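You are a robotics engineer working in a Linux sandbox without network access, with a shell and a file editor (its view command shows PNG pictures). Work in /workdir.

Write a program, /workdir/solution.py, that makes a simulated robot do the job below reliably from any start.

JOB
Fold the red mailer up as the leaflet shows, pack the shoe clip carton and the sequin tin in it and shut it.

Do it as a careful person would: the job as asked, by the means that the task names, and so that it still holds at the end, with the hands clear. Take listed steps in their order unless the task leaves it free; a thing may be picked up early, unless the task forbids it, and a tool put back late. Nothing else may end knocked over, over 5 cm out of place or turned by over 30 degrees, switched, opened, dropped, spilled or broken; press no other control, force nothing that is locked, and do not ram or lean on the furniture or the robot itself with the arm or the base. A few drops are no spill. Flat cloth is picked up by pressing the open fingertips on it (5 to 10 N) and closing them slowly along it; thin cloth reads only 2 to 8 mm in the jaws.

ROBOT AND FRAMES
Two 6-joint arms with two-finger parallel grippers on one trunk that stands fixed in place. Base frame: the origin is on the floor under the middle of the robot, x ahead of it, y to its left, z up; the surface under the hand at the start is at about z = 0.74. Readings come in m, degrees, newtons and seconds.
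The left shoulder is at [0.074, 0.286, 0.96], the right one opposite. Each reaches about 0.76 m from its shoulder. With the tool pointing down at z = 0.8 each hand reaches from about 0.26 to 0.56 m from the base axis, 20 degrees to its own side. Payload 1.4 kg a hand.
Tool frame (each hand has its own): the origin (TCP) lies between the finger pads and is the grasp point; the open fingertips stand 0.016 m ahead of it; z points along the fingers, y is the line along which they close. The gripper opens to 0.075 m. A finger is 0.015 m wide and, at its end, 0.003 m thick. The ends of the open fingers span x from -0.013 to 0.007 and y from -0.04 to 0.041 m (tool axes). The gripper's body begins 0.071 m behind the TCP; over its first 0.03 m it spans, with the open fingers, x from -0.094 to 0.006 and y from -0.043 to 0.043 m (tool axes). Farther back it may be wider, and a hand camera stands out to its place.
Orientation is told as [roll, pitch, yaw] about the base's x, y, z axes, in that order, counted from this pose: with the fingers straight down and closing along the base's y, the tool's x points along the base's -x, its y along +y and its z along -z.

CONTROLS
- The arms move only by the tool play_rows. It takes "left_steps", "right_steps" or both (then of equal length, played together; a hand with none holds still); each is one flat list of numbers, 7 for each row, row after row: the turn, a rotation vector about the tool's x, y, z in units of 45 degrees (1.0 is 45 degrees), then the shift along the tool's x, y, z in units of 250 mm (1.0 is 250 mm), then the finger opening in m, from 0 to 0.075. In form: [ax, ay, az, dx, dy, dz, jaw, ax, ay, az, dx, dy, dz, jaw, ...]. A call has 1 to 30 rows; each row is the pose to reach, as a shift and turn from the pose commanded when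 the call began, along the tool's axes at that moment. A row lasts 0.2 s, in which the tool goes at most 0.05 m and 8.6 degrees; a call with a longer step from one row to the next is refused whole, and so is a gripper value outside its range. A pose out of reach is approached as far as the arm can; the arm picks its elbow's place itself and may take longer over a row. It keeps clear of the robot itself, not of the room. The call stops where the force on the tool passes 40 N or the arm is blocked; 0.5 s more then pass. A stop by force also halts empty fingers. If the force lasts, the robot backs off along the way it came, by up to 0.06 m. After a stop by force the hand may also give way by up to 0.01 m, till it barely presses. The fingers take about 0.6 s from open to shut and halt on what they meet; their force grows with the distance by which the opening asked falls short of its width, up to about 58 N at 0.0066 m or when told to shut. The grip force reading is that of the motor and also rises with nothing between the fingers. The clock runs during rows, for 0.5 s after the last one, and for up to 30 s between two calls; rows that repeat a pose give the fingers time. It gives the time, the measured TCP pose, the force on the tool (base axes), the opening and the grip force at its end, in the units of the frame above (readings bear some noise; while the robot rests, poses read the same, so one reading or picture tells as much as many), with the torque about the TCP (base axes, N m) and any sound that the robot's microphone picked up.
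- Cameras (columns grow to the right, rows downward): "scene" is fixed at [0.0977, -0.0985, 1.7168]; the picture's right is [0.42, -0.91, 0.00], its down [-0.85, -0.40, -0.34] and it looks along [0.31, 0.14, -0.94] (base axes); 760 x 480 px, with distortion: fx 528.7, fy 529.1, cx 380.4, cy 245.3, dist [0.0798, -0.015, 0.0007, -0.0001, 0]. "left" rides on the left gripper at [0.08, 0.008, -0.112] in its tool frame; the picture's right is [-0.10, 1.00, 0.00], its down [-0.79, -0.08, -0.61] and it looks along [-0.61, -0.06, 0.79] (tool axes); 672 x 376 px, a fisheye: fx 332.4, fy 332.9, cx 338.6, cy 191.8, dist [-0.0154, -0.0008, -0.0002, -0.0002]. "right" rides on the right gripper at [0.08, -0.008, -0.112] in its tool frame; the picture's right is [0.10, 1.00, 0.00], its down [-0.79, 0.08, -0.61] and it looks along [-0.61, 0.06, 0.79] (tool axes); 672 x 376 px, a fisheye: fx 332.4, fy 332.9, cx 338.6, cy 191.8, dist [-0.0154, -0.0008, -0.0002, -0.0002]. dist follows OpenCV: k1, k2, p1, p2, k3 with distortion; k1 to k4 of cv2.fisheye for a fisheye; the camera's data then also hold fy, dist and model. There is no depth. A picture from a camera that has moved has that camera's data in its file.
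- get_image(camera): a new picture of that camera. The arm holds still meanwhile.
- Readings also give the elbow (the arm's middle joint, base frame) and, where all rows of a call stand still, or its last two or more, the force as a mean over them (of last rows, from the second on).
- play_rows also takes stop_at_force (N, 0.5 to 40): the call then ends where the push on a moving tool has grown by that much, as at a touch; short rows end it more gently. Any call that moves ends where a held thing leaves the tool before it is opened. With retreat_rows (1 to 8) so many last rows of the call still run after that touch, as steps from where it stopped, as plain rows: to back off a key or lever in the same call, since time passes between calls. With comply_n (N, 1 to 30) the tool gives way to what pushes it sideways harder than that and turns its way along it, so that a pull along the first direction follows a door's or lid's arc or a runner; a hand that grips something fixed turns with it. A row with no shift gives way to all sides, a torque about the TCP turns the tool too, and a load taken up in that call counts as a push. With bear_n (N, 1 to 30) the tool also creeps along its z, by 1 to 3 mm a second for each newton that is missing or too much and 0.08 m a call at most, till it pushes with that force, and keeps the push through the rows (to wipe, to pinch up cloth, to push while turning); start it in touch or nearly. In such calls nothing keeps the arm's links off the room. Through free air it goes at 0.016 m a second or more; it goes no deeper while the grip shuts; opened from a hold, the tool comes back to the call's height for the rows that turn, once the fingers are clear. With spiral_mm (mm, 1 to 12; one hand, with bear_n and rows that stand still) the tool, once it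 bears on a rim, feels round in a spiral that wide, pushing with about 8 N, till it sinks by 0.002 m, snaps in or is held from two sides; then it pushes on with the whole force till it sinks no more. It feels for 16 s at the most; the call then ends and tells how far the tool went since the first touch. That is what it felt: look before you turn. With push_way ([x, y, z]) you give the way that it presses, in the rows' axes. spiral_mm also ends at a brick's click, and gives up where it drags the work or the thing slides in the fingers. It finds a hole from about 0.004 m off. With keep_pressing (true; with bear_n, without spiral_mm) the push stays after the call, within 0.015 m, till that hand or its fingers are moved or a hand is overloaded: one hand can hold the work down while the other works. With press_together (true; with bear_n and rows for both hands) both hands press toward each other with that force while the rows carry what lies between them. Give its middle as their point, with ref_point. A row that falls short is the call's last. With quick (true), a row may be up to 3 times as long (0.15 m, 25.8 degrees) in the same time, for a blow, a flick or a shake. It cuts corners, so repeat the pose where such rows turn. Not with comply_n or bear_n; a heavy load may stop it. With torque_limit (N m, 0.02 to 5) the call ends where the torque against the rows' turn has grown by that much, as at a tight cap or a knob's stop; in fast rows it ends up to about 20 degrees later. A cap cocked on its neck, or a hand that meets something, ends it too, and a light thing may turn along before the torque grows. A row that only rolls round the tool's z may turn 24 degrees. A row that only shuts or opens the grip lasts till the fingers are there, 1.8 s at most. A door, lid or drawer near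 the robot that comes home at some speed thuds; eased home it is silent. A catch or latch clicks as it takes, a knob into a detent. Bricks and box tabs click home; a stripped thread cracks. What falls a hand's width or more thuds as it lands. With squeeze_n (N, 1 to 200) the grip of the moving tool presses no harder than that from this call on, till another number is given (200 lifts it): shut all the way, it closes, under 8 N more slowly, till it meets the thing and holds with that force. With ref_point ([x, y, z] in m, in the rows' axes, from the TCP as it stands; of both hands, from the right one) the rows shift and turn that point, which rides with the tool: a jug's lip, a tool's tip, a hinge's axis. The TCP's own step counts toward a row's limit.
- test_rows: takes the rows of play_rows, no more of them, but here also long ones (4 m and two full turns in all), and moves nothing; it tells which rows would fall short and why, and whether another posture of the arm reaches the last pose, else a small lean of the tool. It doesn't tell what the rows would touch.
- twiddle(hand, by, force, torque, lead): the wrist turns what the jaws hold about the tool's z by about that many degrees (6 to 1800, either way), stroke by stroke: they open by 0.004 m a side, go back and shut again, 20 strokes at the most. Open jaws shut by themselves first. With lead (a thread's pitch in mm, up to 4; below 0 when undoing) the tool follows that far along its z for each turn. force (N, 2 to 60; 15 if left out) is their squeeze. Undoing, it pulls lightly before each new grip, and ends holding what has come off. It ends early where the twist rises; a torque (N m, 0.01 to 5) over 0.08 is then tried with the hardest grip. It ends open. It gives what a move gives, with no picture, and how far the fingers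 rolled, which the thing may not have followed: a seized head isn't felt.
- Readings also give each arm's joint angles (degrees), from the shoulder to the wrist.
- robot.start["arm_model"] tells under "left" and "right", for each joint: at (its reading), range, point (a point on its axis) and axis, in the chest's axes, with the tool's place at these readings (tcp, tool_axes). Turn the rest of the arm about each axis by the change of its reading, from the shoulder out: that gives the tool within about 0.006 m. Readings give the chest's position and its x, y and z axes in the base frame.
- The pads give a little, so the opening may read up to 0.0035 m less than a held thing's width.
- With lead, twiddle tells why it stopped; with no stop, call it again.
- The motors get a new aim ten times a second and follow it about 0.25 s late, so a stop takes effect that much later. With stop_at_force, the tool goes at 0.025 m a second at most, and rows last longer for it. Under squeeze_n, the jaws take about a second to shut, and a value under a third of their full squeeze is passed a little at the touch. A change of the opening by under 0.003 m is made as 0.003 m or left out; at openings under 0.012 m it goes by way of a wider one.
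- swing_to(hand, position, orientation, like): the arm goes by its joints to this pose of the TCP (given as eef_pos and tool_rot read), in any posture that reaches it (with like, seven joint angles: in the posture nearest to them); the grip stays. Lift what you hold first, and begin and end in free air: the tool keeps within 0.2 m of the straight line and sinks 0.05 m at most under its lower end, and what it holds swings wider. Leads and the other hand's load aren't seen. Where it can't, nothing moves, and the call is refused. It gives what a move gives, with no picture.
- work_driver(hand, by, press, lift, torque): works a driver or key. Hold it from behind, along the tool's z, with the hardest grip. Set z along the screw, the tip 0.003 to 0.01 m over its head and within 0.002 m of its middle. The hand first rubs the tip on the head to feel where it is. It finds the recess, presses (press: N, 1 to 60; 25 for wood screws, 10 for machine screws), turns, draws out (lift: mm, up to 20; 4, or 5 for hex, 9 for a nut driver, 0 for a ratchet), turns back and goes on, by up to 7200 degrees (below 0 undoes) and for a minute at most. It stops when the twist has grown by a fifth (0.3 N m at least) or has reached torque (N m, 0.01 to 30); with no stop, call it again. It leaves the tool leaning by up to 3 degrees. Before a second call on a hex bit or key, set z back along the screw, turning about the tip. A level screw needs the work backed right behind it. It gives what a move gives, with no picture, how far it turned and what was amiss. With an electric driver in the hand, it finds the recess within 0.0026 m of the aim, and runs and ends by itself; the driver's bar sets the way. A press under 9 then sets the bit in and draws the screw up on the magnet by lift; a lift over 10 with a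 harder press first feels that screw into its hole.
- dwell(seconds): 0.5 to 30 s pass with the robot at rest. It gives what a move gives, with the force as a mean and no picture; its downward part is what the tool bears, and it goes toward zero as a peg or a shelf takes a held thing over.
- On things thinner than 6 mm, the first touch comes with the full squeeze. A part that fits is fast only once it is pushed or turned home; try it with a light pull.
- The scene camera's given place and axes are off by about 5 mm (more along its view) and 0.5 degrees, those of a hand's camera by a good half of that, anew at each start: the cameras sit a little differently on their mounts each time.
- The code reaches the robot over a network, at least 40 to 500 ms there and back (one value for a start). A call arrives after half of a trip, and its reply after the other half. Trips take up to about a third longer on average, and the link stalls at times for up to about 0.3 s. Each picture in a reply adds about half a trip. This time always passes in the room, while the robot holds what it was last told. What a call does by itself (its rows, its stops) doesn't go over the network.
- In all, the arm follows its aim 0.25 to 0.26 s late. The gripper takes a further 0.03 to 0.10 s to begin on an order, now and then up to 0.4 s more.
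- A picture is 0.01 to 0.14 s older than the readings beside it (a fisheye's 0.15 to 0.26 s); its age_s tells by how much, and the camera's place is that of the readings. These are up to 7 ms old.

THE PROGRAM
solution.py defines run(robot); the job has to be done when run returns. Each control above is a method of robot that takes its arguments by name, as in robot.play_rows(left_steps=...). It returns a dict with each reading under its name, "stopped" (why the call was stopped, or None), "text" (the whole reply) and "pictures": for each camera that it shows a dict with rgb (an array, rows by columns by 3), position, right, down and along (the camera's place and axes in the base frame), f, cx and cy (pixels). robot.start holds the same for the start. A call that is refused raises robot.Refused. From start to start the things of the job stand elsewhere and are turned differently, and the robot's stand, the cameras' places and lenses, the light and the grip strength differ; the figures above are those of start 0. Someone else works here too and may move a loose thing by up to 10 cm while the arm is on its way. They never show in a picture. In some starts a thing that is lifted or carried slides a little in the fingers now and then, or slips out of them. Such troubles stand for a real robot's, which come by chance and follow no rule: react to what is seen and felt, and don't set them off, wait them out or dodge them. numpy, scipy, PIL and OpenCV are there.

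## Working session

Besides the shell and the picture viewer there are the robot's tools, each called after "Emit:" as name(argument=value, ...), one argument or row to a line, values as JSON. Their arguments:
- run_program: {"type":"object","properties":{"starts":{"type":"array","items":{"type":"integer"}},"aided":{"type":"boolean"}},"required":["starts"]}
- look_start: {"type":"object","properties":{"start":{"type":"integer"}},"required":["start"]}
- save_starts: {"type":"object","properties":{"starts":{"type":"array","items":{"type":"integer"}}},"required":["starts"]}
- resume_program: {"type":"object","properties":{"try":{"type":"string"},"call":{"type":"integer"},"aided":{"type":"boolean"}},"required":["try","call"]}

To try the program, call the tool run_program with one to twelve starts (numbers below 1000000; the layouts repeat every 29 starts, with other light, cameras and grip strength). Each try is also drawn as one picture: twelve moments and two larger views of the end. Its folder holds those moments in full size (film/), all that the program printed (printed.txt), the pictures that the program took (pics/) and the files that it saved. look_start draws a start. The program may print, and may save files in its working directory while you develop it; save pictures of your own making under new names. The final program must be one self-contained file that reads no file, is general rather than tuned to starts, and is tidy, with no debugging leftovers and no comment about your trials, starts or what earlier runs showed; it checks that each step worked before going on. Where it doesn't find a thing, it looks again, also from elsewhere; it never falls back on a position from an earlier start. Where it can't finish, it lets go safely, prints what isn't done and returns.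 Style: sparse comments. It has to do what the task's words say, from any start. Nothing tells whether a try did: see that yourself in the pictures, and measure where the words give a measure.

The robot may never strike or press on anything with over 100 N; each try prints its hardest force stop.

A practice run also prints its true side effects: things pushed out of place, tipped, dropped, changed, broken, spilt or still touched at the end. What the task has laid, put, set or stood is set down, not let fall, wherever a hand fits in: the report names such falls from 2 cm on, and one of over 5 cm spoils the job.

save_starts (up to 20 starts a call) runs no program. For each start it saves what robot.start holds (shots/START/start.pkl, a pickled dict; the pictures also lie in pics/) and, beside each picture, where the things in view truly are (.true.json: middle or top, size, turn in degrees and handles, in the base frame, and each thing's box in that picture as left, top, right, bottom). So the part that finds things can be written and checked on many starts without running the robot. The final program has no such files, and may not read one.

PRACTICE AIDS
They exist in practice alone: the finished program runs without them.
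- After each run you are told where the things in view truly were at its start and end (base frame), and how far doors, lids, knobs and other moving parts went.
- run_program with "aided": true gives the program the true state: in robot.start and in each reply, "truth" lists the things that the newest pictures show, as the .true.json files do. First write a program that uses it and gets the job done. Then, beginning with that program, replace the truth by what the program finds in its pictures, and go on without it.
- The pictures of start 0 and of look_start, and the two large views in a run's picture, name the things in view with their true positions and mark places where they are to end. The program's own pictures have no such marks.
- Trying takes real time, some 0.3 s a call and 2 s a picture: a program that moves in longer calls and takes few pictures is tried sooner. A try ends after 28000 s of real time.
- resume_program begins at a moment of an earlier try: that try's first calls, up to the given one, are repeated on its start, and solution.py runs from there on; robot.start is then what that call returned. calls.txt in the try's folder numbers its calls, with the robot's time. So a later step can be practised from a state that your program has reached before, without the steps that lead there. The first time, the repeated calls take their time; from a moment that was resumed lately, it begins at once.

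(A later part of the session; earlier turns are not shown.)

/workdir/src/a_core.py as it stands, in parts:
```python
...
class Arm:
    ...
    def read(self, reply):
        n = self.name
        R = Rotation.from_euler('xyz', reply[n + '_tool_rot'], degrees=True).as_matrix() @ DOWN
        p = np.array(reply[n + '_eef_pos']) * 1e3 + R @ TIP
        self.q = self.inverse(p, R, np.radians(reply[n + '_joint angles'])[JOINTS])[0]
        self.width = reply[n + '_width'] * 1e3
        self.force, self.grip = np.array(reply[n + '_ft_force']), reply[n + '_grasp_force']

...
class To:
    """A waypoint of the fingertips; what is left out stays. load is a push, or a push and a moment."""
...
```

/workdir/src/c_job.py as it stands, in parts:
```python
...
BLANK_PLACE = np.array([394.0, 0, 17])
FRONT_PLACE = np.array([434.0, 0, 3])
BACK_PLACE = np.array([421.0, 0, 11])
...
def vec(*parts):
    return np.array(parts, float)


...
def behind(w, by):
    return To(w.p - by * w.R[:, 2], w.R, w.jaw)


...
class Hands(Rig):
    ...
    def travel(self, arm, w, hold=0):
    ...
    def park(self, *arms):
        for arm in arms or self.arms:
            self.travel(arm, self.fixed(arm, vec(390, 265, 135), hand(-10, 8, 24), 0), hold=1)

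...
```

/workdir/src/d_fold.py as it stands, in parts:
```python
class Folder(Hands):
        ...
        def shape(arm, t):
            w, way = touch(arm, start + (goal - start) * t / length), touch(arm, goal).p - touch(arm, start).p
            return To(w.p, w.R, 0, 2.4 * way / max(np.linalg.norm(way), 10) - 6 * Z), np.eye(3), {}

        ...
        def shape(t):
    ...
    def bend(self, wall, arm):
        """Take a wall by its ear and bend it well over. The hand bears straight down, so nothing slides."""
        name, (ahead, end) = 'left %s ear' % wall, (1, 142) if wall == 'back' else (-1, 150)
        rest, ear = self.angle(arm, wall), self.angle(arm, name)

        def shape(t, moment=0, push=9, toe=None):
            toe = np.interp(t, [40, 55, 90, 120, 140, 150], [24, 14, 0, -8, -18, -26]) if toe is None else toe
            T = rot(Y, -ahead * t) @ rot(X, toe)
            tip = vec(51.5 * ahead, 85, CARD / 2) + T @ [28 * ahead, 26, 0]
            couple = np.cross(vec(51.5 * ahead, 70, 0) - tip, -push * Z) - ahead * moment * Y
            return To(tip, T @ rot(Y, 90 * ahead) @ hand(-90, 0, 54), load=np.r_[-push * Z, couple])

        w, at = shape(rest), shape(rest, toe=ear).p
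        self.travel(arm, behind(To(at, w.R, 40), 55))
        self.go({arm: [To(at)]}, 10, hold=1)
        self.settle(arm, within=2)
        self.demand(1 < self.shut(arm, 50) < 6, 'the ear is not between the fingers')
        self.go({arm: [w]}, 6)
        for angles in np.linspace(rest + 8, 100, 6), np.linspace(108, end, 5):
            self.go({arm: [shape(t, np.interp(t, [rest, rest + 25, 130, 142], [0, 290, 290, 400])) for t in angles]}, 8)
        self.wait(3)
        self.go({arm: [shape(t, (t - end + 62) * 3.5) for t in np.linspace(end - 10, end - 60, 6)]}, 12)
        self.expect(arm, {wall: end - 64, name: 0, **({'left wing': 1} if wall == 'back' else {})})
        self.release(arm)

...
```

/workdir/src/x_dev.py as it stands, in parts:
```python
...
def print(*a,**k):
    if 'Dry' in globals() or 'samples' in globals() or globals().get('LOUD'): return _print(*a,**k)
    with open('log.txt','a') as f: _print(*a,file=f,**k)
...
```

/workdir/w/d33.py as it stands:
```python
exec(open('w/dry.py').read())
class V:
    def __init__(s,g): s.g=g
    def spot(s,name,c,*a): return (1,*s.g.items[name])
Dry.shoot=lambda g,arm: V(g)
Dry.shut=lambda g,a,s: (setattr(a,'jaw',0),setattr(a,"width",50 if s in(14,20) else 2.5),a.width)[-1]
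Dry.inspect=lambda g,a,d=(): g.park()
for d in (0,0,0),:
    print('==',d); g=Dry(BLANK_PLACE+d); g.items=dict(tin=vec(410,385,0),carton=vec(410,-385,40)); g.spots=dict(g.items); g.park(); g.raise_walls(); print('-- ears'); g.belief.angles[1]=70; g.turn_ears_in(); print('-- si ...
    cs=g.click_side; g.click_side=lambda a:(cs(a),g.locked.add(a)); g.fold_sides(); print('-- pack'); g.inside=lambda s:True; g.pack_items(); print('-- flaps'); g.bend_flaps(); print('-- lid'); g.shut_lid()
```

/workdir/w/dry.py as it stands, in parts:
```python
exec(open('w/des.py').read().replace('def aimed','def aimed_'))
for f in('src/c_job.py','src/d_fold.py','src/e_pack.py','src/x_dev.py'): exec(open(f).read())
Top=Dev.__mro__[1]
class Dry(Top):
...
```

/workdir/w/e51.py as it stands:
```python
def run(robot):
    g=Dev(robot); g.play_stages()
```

```bash
cd /workdir; cat src/x_dev.py; python w/d33.py
```

```text
import re, pickle, os, sys, time, copy
np.set_printoptions(precision=1, suppress=True, linewidth=220)
def ab(n): return ''.join(w[0] for w in n.split()) if ' ' in n else n[:2].replace('li','lid')
def ang(base=None,**k):
    a=np.zeros(16) if base is None else np.array(base,float)
    for n,v in k.items(): a[[ab(c) for c in CREASES].index(n)]=v
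    return a
def ii(p): return '[%s]'%' '.join('%d'%round(x) for x in p)
TRUE={n:'red mailer '+(n+' wall' if n in('front','back') or n.endswith(('outer','inner')) else n.replace('top','wall top').replace('wing','lid wing').replace('tuck','tuck flap')) for n in CREASES}
_print=print
def print(*a,**k):
    if 'Dry' in globals() or 'samples' in globals() or globals().get('LOUD'): return _print(*a,**k)
    with open('log.txt','a') as f: _print(*a,file=f,**k)
class Spy:
    def __init__(s,robot):
        s._r=robot; s.start=robot.start; s.Refused=robot.Refused; s.truth={}; s.fresh=[]; s.n=0; s.clock=0; s.take(robot.start); s.shots=[]; s.last=np.zeros(16); s.lastp=np.zeros(4); s.text=''
    def take(s,r):
        s.clock=r.get('clock',s.clock); s.text=r['text']
        if 'truth' in r:
            for t in r['truth']: s.truth[t['name']]=t
            s.fresh=[t['name'] for t in r['truth']]
        return r
    def __getattr__(s,k):
        def f(**a):
            s.n+=1; return s.take(getattr(s._r,k)(**a))
        return f
    def place(s):
        m=s.truth['red mailer']; return np.array([m['centre'][0]*1e3,m['centre'][1]*1e3,wrap(m['yaw']+90)])
    def item(s,n):
        for k,t in s.truth.items():
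            if k.endswith(n): return np.array([t['centre'][0]*1e3,t['centre'][1]*1e3,t.get('yaw') or 0])
    def now(s): return np.array([s.truth[TRUE[n]]['now'] if TRUE[n] in s.truth else 0 for n in CREASES])
    def news(s):
        if 'red mailer' not in s.truth: return ''
        a=s.now(); k=np.abs(a-s.last)>1.5; s.last=np.where(k,a,s.last); p=np.r_[s.place(),s.truth['red mailer'].get('tilt') or 0]
        t=' '.join('%s%.0f'%(ab(n),x) for n,x,c in zip(CREASES,a,k) if c)
        if np.abs(p-s.lastp).max()>1.5: s.lastp=p; t+=' box'+ii(p)
        return t
class Dev(Job):
    fix=True; quiet=True; keep=True
    def __init__(g,robot):
        if robot.start['clock']>0: g.restore(Spy(robot))
        else: super().__init__(Spy(robot)); g.off=None
        g.L,g.R=g.arms
    def save(g):
        rest={k:v for k,v in g.__dict__.items() if k in('spots','off')}
        pickle.dump(dict(arms=[a.__dict__ for a in g.arms],x=g.belief.x,P=g.belief.P,truth=g.robot.truth,n=g.robot.n,clock=g.robot.clock,rest=rest,locked=[a.name for a in g.locked]),open('state_%d.pkl'%g.robot.n,'wb'))
    def restore(g,spy):
        import base64; s=min((pickle.loads(base64.b64decode(t)) for t in STATES),key=lambda s:abs(s['clock']-spy.clock)+np.abs(s['arms'][0]['q']-Arm(spy.start,'left').q).sum()*99); g.robot=spy; spy.n=s['n']; spy.truth={**s['truth'],**spy.truth}; g.heard=''
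        g.left,g.right=g.arms=[Arm.__new__(Arm) for _ in 'lr']; g.spots={}; g.carried=None; g.stops=0; g.off=s.get('more',{}).get('off'); g.__dict__.update(s.get('rest',{}))
        for a,d in zip(g.arms,s['arms']): a.__dict__.update(d)
        g.locked={a for a in g.arms if a.name in s.get('locked',())}
        g.belief=Belief(g.arms); g.belief.x[:]=s['x']; g.belief.P=s['P']
        if abs(s['clock']-spy.clock)>2: print('CLOCK',s['clock'],spy.clock)
    def where(g):
        f=sys._getframe(2); o=[]
        while f and f.f_code.co_name!='run':
            if f.f_code.co_name not in('go','wait','move','look','tell','see','sweep','settle','travel','shut','shoot','<listcomp>','<genexpr>','demand'): o.append(f.f_code.co_name)
            f=f.f_back
        return o[0] if o else 'run'
    def tell(g,tag,arms=(),force=False):
        t=''; news=g.robot.news(); heard=re.sub(r'stops so far: \d+(, the hardest at \d+ N)?','',g.heard[getattr(g,'told',0) if len(g.heard)>=getattr(g,'told',0) else 0:]).strip()[:130]
        for a in arms:
            e=g.axes(a).T@(a.pose()[0]-a.aim[0]); t+=' %s%se%s'%(a.name[0],ii(g.aim(a).p),ii(e))+(' MISS%.0f'%a.miss if getattr(a,'miss',0)>1 else '')+(' w%.1f'%a.width if abs(a.width-a.jaw)>2 else '')+(' F%.0f'%F if (F:=np.linalg.norm(eval((re.findall(a.name+r'_ft_force: (.*)',g.robot.text) or ['0'])[0])))>24 else '')
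            force|=F>30 or np.abs(e).max()>9 or getattr(a,'miss',0)>1
        g.save()
        if news or heard or force or not g.quiet: print('#%d %s%s | %s %s'%(g.robot.n,tag,t,news,heard))
        g.told=len(g.heard)
        if hasattr(g,'watch') and np.abs(g.robot.place()-g.watch[0]).max()>g.watch[1]: del g.watch; raise Stop('box moved')
    def move(g,paths,*a,**k):
        ok=super().move(paths,*a,**k); g.tell(g.where(),list(paths)); return ok
    def wait(g,s=.5): super().wait(s); g.tell('wait')
    def shoot(g,arm):
        v=super().shoot(arm); b=g.belief
        g.robot.shots.append(dict(n=g.robot.n,name=arm.name if arm else 'scene',where=g.where(),x=b.x.copy(),P=b.P.copy(),arms=[(a.q,a.lead,a.width) for a in g.arms],loads=[a.load for a in g.arms],truth=copy.deepcopy(g.robot.truth),fresh=g.robot.fresh,now=g.robot.now()))
        pickle.dump(g.robot.shots,open('shots.pkl','wb')); spot=v.spot
        def told(name,*a):
            r=spot(name,*a); t=g.robot.item(name)
            print('#%d %s spot %s %s %.2f %s err%s'%(g.robot.n,g.where(),arm.name[0] if arm else 's',name,r[0],ii(r[1:]),'' if t is None else ii(np.r_[r[1:3]-t[:2],wrap(2*(r[3]-t[2]))/2*(name!='tin')]))); return r
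        v.spot=told; return v
    def compare(g,tag,ok=True):
        b=g.belief
        if 'red mailer' not in g.robot.truth: g.tell(tag+ii(b.place)+ii(b.angles),force=True); return ok
        off=b.place-g.robot.place(); da=b.angles-g.robot.now(); jump=0*off if g.off is None else off-g.off
        bad=np.abs(jump*[1,1,2]).max()>7 or not ok; wrong=(np.abs(da)>np.where([n.endswith(('top','inner')) for n in CREASES],25,10))
        g.tell('%s %s off%s %s'%(tag,'' if ok else 'NOFIT',off,' '.join('%s%+.0f'%(ab(n),d) for n,d in zip(CREASES,da) if abs(d)>4))+(' WRONG' if bad or wrong.any() else ''),force=True)
        if g.fix and g.off is not None:
            if bad: b.reset(b.PLACE,g.robot.place()+g.off,[2,2,1])
            for i in np.nonzero(wrong)[0]: b.reset([b.ANGLES.start+i],g.robot.now()[i],2)
            ok=True
        if not bad: g.off=off
        g.save(); return ok
    def see(g,arms,doubtful):
        t=time.process_time(); n=len(g.robot.shots); ok=super().see(arms,doubtful)
        for s in g.robot.shots[n:]: s['group']=n; s['doubtful']=[CREASES[g.crease(arms[0],name)] for name in doubtful]
        pickle.dump(g.robot.shots,open('shots.pkl','wb'))
        return g.compare('%s see%.2f t%.0f'%(g.where(),g.belief.share,time.process_time()-t),ok)
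    def calibrate(g,*a):
        super().calibrate(*a); g.off=None; g.compare('calibrated '+str([a.errors[:6] for a in g.arms]).replace('array',''))
    def demand(g,c,t):
        if not c: print('#%d DEMAND %s:'%(g.robot.n,g.where()),t,g.robot.text[-150:] if 'short' in t else '')
        if not c and getattr(g,'strict',False): raise Stop(t)
        super().demand(c,t)
    def play_stages(g,a=0,b=9):
        try:
            for name,f in g.stages()[a:b]:
                print('== #%d t%.0f %s'%(g.robot.n,g.robot.clock,name)); f()
        except (Failed,Stop) as e: print('FAILED',e); _print('FAILED',name,e)
        _print(g.robot.n,ii(g.robot.now()))
        print('== #%d t%.0f end'%(g.robot.n,g.robot.clock),ii(g.robot.place()) if g.robot.truth else '',ii(g.robot.now()))
class Stop(Exception): pass
== (0, 0, 0)
prise:284 l tip-fr0
prise:286 l tip-fr0@[-79 40 4]
prise:286 l tip-fr0
prise:286 l tip-fr0@[-79 40 13]
prise:289 l tip-fr0@[-75 40 19]
lift_front:89 r body5@[-94 49 43]
  sweep25 r fr4
  sweep38 r fr4
  sweep55 r fr5
  sweep72 r fr4
  sweep86 r fr4
  sweep98 r fr7
lift_front:92 r tip-fr0@[-65 45 46]
lift_front:94 r tip-fr2@[-69 54 54]
prise:283 l tip-lid0@[170 102 5]
prise:284 l tip-lid0 tip-lw0
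prise:286 l tip-lid0@[170 100 7] tip-lw0@[170 100 7]
prise:286 l tip-lid1 tip-lw0
prise:286 l tip-lid2@[170 100 15] tip-lw0@[170 100 15] ext40@[170 97 20]
prise:289 l ext35@[162 90 50] tip-lid0@[170 97 20] tip-lw0@[170 97 20]
lift_back:124 l table5@[153 135 38] lw0@[169 79 38] tip-lw0@[169 79 38]
  sweep15 l lw0
  sweep35 l lw0
  sweep55 l lid1 lw0
  sweep78 l lid0 tu3 lw1
lift_back:128 l lw0@[100 48 97] tip-lid0@[114 46 91] lid7@[120 46 87] tip-lw0@[114 46 91]
drag:60 l tip-lo0@[0 118 3]
drag:60 r tip-ro0@[0 118 3]
  sweep24 l lw6
  sweep48 l ba6 lbe0 lw0
  sweep48 l ba6 lbe0 lw0
  sweep48 l ba6 lbe0 lw0
drag:64 l ba6@[67 103 3] lbe0@[67 103 3] lw0@[67 103 3] tip-lbe0@[67 103 3]
drag:64 r tip-ro0@[10 126 3]
bend:145 r J8(6)@[-78 143 48]
bend:148 r rfe6 tip-rfe1
bend:150 r rfe7@[-63 110 28]
release:172 r rfe2@[-51 111 29] tip-rfe0@[-51 111 29]
carry:168 r fr0@[-51 35 46] tip-fr0@[-51 35 46]
carry:169 r fr0 tip-fr0
release:172 r fr0@[-55 38 46] tip-fr0@[-55 38 46]
bend:148 l lw0
bend:150 l lw0@[66 109 27]
release:172 l lbe2@[54 111 29] lw0@[54 111 29] tip-lbe0@[54 111 29]
-- ears
carry:168 r fr0@[-56 43 46] rfe7@[-56 43 46] tip-fr0@[-56 43 46]
carry:169 r fr0 tip-fr0
  sweep30 l table4
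ear:201 l lbe0@[26 69 32] tip-lbe0@[23 83 34]
  sweep90 l lfe6
ear:201 l lfe0@[-23 62 24] tip-lfe0@[-18 71 24]
release:172 r fr1@[-55 38 46] tip-fr0@[-55 38 46]
carry:168 l fr0 tip-fr0
carry:169 l fr0 tip-fr0
ear:196 r rbe8@[77 120 7]
  sweep30 r table4
ear:201 r rbe0@[33 60 31] tip-rbe0@[24 83 35]
  sweep90 r rfe7
ear:201 r rfe0@[-24 62 25] tip-rfe0@[-19 71 26]
release:172 l fr1@[-57 38 46] tip-fr0@[-57 38 46]
-- sides
prise:283 l tip-lo0@[-28 180 3]
prise:284 l tip-lo0 tip-lt0 tip-li0
prise:286 l tip-lo0@[-28 178 6] tip-lt0@[-28 178 6] tip-li3@[-28 178 6]
prise:286 l tip-lo1 tip-lt0
prise:286 l tip-lo1@[-28 177 16] tip-lt0@[-28 177 16] lfe0@[-28 174 23] fr7@[-28 174 23] lbe5@[-28 174 23]
prise:289 l fr0@[-33 165 35] lfe0@[-28 174 23] lbe5@[-28 174 23] tip-lo0@[-28 174 23] tip-lt1@[-28 174 23]
raise_side:249 r fr7@[-6 34 3]
raise_side:254 l table5@[-18 211 27]
  sweep80 l gap21fing/rackC
raise_side:258 l li3@[-18 142 99] tip-li0@[-18 142 99]
raise_side:259 r fr7@[-6 34 3]
steady:230 r lid6@[41 90 42] rw7@[41 90 42]
steady:232 r lid6@[41 90 42] rbe8@[41 90 42] rw7@[41 90 42] tip-rbe0@[41 90 42]
roll_side:301 r rbe7@[38 85 41] tip-rbe0@[38 85 41]
  sweep230 l lfe2 lo3 lt5
  sweep260 l gap22l4/l4 lfe0 lo1 lt3 li4
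pinch_side:308 l gap23l4/l4 lfe0 lo0 lt2 li5 tip-lfe0 tip-lo0 tip-li1
pinch_side:309 l gap23l4/l4 lfe0 lo0 lt0 li0 tip-lfe0 tip-lo0 tip-li0
pinch_side:312 l gap24l4/l4 lfe0 lo0 lt0 li0 tip-lfe0 tip-lo0 tip-li0
pinch_side:312 l gap24l4/l4 lfe0 lo0 lt0 li0 tip-lfe0 tip-lo0 tip-li0
pinch_side:312 l lfe0 lo0 lt0 li0 tip-lfe0 tip-lbe3 tip-lo0 tip-li0
pinch_side:312 l lfe0 lbe8 lo0 lt0 li0 tip-lfe0 tip-lbe2 tip-lo0 tip-li0
pinch_side:315 l gap19l4/l4@[-21 81 38] lfe0@[-12 81 15] lbe8@[-12 81 15] lo0@[-12 81 15] lt0@[-12 81 15] li0@[-12 81 15] tip-lfe0@[-12 81 15] tip-lbe2@[-12 81 15] tip-lo0@[-12 81 15] tip-li0@[-12 81 15]
click_side:323 l tip-lo0 tip-lt0 tip-li0
click_side:325 l tip-lo0 tip-lt0 tip-li0
click_side:325 l tip-lo0 tip-lt0 tip-li0
click_side:325 l tip-lo0 tip-lt0 tip-li0
click_side:325 l tip-lo0 tip-lt0 tip-li0
click_side:325 l tip-lo0 tip-lt0 tip-li0
click_side:329 l tip-lo0@[-4 82 62] tip-lt0@[-4 82 62] tip-li0@[-4 82 62]
release:172 r lid7@[25 85 34] rw7@[25 85 34] tip-rbe0@[25 85 34]
carry:168 l fr0@[-59 10 46] tip-fr0@[-59 10 46]
carry:169 l fr0 lt8 li7 tip-fr0
release:172 l fr0@[-59 38 46] lt8@[-59 38 46] li7@[-59 38 46] tip-fr0@[-59 38 46]
prise:283 r tip-ro0@[-28 180 3]
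prise:284 r tip-ro0 tip-rt0 tip-ri0
prise:286 r tip-ro0@[-28 178 6] tip-rt0@[-28 178 6] tip-ri3@[-28 178 6]
prise:286 r tip-ro1 tip-rt0
prise:286 r tip-ro1@[-28 177 16] tip-rt0@[-28 177 16] rfe0@[-28 174 23] fr7@[-28 174 23] rbe5@[-28 174 23]
prise:289 r fr0@[-33 165 35] rfe0@[-28 174 23] rbe1@[-28 174 23] tip-ro0@[-28 174 23] tip-rt1@[-28 174 23]
raise_side:249 l W-tuck7@[-6 34 3] fr7@[-6 34 3]
raise_side:254 r table5@[-18 211 27]
  sweep80 r gap24fing/rackC rw3
raise_side:258 r ri3@[-18 142 99] tip-ri0@[-18 142 99]
raise_side:259 l fr7@[-6 34 3] W-tuck7@[-6 34 3]
steady:230 l lid4@[25 85 35] lw4@[25 85 35]
steady:232 l lid4@[25 85 35] lo1@[25 85 35] lt0@[25 85 35] li0@[25 85 35] lw4@[25 85 35] tip-lbe0@[25 85 35] tip-lo0@[25 85 35] tip-lt1@[25 85 35] tip-li0@[25 85 35]
roll_side:301 l lid5@[25 85 35] lo1@[25 85 34] lt0@[25 85 35] li0@[25 85 34] lw5@[25 85 35] tip-lbe0@[25 85 35] tip-lo0@[25 85 35] tip-lt1@[25 85 34] tip-li0@[25 85 35] lbe8@[25 85 34]
  sweep230 r rfe2 ro3 rt5
  sweep260 r gap23l4/l4 rfe0 ro1 rt3 ri4
pinch_side:308 r gap23l4/l4 rfe0 ro0 rt2 ri5 tip-rfe0 tip-ro0 tip-ri1
pinch_side:309 r gap23l4/l4 rfe0 ro0 rt0 ri0 tip-rfe0 tip-ro0 tip-ri0
pinch_side:312 r gap24l4/l4 rfe0 ro0 rt0 ri0 tip-rfe0 tip-ro0 tip-ri0
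pinch_side:312 r gap25l4/l4 rfe0 ro0 rt0 ri0 tip-rfe0 tip-ro0 tip-ri0
pinch_side:312 r rfe0 ro0 rt0 ri0 tip-rfe0 tip-rbe3 tip-ro0 tip-ri0
pinch_side:312 r rfe0 rbe8 ro0 rt0 ri0 tip-rfe0 tip-rbe2 tip-ro0 tip-ri0
pinch_side:315 r gap19l4/l4@[-21 81 38] rfe0@[-12 81 15] rbe8@[-12 81 15] ro0@[-12 81 15] rt0@[-12 81 15] ri0@[-12 81 15] tip-rfe0@[-12 81 15] tip-rbe2@[-12 81 15] tip-ro0@[-12 81 15] tip-ri0@[-12 81 15]
click_side:323 r tip-ro0 tip-rt0 tip-ri0
click_side:325 r tip-ro0 tip-rt0 tip-ri0
click_side:325 r tip-ro0 tip-rt0 tip-ri0
click_side:325 r tip-ro0 tip-rt0 tip-ri0
click_side:325 r tip-ro0 tip-rt0 tip-ri0
click_side:325 r tip-ro0 tip-rt0 tip-ri0
click_side:329 r tip-ro0@[-4 82 62] tip-rt0@[-4 82 62] tip-ri0@[-4 82 62]
release:172 l lid7@[25 85 34] lbe8@[25 85 34] lo1@[25 85 34] lt0@[25 85 34] li0@[25 85 34] lw7@[25 85 34] tip-lbe0@[25 85 34] tip-lo0@[25 85 34] tip-lt1@[25 85 34] tip-li0@[25 85 34]
-- pack
carry:168 r fr0@[-59 10 46] tip-fr0@[-59 10 46]
carry:169 r fr0 rt8 ri7 tip-fr0
release:172 r fr0@[-59 38 46] rt8@[-59 38 46] ri7@[-59 38 46] tip-fr0@[-59 38 46]
DEMAND the carton has slipped
put_in:113 r W-tuck6@[10 0 16]
put_in:116 r W-tuck6@[10 0 16]
DEMAND the tin has slipped
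-- flaps
carry:168 r fr0 tip-fr0
carry:169 r fr0 rt8 ri7 tip-fr0
hold_front:144 r fr0 rt8 ri7 tip-fr0
wing:167 l lw0@[47 43 113] tip-lw0@[27 55 114]
release:172 r fr0@[-59 38 46] rt8@[-59 38 46] ri7@[-59 38 46] tip-fr0@[-59 38 46]
carry:168 l fr0 tip-fr0
carry:169 l fr0 lt8 li7 tip-fr0
hold_front:144 l fr0 lt8 li7 tip-fr0
wing:167 r rw0@[54 43 113] tip-rw0@[35 55 117]
release:172 l fr0@[-59 38 46] lt8@[-59 38 46] li7@[-59 38 46] tip-fr0@[-59 38 46]
carry:168 r fr0@[-59 38 47] tip-fr0@[-59 38 47]
carry:169 r fr0 rt8 ri7 tip-fr0
hold_front:144 r fr0 rt8 ri7 tip-fr0
  route tuck:187 l n37 t0.2 room 99..-1..-1
tuck:188 l ext4@[92 9 178] tu6@[82 26 199] tip-tu0@[82 26 199]
  sweep20 l ext44 tu0
  sweep45 l tu0
  sweep70 l tu0
  sweep97 l tu0
  sweep124 l tu0
  sweep185 l tu0
  sweep200 l tu0
tuck:196 l tu3@[25 9 171]
carry:168 r fr0@[-52 30 46] tip-fr0@[-48 25 46]
carry:169 r fr0 rt8 ri7 tip-fr0
release:172 r fr0@[-59 38 46] rt8@[-59 38 46] ri7@[-59 38 46] tip-fr0@[-59 38 46] J10(6)@[-64 74 72]
-- lid
close:228 l tip-lid0@[49 0 109]
close:233 r tip-lid0@[-32 12 80] tip-tu1@[-32 12 80]
close:235 r lid0@[-34 12 63] tu0@[-34 12 63] tip-lid0@[-33 12 72] tip-tu0@[-33 12 72]
close:238 r tip-lid0@[-34 12 63]
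```

```bash
cd /workdir; cat > w/d35.py <<'E'
exec(open('w/dry.py').read())
import io,contextlib
for rest in 42,47:
  for pl in (434,0,3),(434,0,9),(434,0,-4),(434,-25,3),(434,25,3),(434,-25,9),(442,0,3):
    g=Dry(vec(*pl),fr=rest,ba=38,lw=16); g.park()
    o=io.StringIO()
    with contextlib.redirect_stdout(o):
        try: g.bend('front',R)
        except Failed as e: print(e)
    print(rest,pl,' | '.join(l for l in o.getvalue().split('\n') if any(k in l for k in('J','body','route','MISS','ext','DEMAND','table'))))
E
python w/d35.py
```

```text
42 (434, 0, 3)   route bend:144 r n18 t0.0 room 83..-3..-3 | bend:145 r J6(6)@[-83 141 46] body-5@[-83 141 46] | bend:148 r J11(6)
42 (434, 0, 9) bend:145 r J5(6)@[-83 138 45] body7@[-83 138 45] | bend:148 r J3(6)@[-66 109 28] rfe5@[-69 110 24] tip-rfe0@[-69 110 24] MISS-4@[-66 109 28] | bend:150 r J3(6)@[-65 109 28] | bend:150 r ext44@[-33 108 25]
42 (434, 0, -4)   route bend:144 r n21 t0.0 room 84..-38..-38 | bend:145 r J9(3)@[-83 142 45] body-37@[-83 142 45] | bend:148 r J13(3) body-17 | bend:150 r J14(3)@[-65 109 28] body-11@[-65 109 28]
42 (434, -25, 3)   route bend:144 r n19 t0.0 room 84..-14..-14 | bend:145 r J6(6)@[-83 139 46] body-16@[-83 139 46] | bend:148 r J4(6) | bend:150 r J7(6)@[-65 109 28]
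42 (434, 25, 3)   route bend:144 r n18 t0.1 room 83..0..0 | bend:145 r J10(6)@[-83 142 45] body-2@[-83 142 45]
42 (434, -25, 9)   route bend:144 r n18 t0.1 room 84..1..1 | bend:145 r J5(6)@[-82 136 45] body-2@[-82 136 45] | bend:148 r J3(6)@[-69 110 24] rfe5@[-69 110 24] tip-rfe0@[-69 110 24] MISS-11@[-66 109 28] | bend:150 r MISS-8@[-65 109 28] J3(6)@[-65 109 28] | bend:150 r J14(4)@[-33 108 25] ext45@[-33 108 25] | release:172 r rfe2@[-51 111 29] tip-rfe0@[-51 111 29] J13(6)@[-51 147 56]
42 (442, 0, 3)   route bend:144 r n18 t0.1 room 83..4..4 | bend:145 r J6(6)@[-83 141 45] body2@[-83 141 45] | bend:148 r J11(6) | bend:150 r J14(6)@[-65 109 28]
47 (434, 0, 3) bend:145 r J6(6)@[-80 142 47] body12@[-80 142 47]
47 (434, 0, 9) bend:145 r J6(6)@[-80 139 47] | bend:148 r J3(6) rfe7 tip-rfe2 | bend:150 r J6(6)@[-63 110 28] rfe8@[-63 110 28] | bend:150 r ext44@[-33 108 25]
47 (434, 0, -4)   route bend:144 r n20 t0.1 room 84..-28..-28 | bend:145 r J11(3)@[-80 143 47] body-28@[-80 143 47] | bend:148 r body-10 rfe7 tip-rfe2 | bend:150 r body-4@[-63 110 28] rfe8@[-63 110 28]
47 (434, -25, 3)   route bend:144 r n18 t0.1 room 84..4..4 | bend:145 r J6(6)@[-80 140 47] body1@[-80 140 47] | bend:148 r J8(6) rfe7 tip-rfe2 | bend:150 r J11(6)@[-63 110 28] rfe8@[-63 110 28]
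47 (434, 25, 3) bend:145 r J14(6)@[-80 143 47] body9@[-80 143 47]
47 (434, -25, 9) bend:145 r J6(6)@[-79 138 47] | bend:148 r J3(6)@[-64 110 28] rfe4@[-67 110 25] tip-rfe0@[-67 110 25] MISS-7@[-64 110 28] | bend:150 r MISS-4@[-63 110 28] J3(6)@[-63 110 28] rfe8@[-63 110 28] | bend:150 r J14(4)@[-33 108 25] ext45@[-33 108 25] | release:172 r rfe2@[-51 111 29] tip-rfe0@[-51 111 29] J13(6)@[-51 147 56]
47 (442, 0, 3) bend:145 r J6(6)@[-80 142 47]
```

```bash
cd /workdir; python - <<'E'
import re
s=open('src/d_fold.py').read()
s=s.replace("""        w, at = shape(rest), shape(rest, toe=ear).p
        self.travel(arm, behind(To(at, w.R, 40), 55))""","""        at, rest = shape(rest, toe=ear).p, max(rest, 54) if wall == 'front' else rest
        w = shape(rest)
        self.travel(arm, behind(To(at, w.R, 40), 50))""")
open('src/d_fold.py','w').write(s)
E
sed -i 's/for pl in .*/for pl in (434,0,3),(434,15,3),(438,15,4),(438,25,4),(428,-10,0),(434,25,6):/' w/d35.py; python w/d35.py
```

```text
42 (434, 0, 3) bend:146 r J12(6)@[-80 140 42]
42 (434, 15, 3) 
42 (438, 15, 4) 
42 (438, 25, 4) 
42 (428, -10, 0)   route bend:145 r n18 t0.1 room 83..3..3 | bend:146 r body-0@[-80 140 42]
42 (434, 25, 6) bend:146 r J14(6)@[-80 140 42]
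47 (434, 0, 3) bend:146 r J12(6)@[-78 140 44]
47 (434, 15, 3) 
47 (438, 15, 4) 
47 (438, 25, 4) 
47 (428, -10, 0)   route bend:145 r n18 t0.1 room 84..5..5 | bend:146 r body1@[-78 140 44]
47 (434, 25, 6) bend:146 r J14(6)@[-78 140 44]
```

```bash
cd /workdir; sed -i 's/FRONT_PLACE = np.array(\[434.0, 0, 3\])/FRONT_PLACE = np.array([434.0, 15, 3])/' src/c_job.py; ./mk w/e51.py
```

```text
(no output)
```

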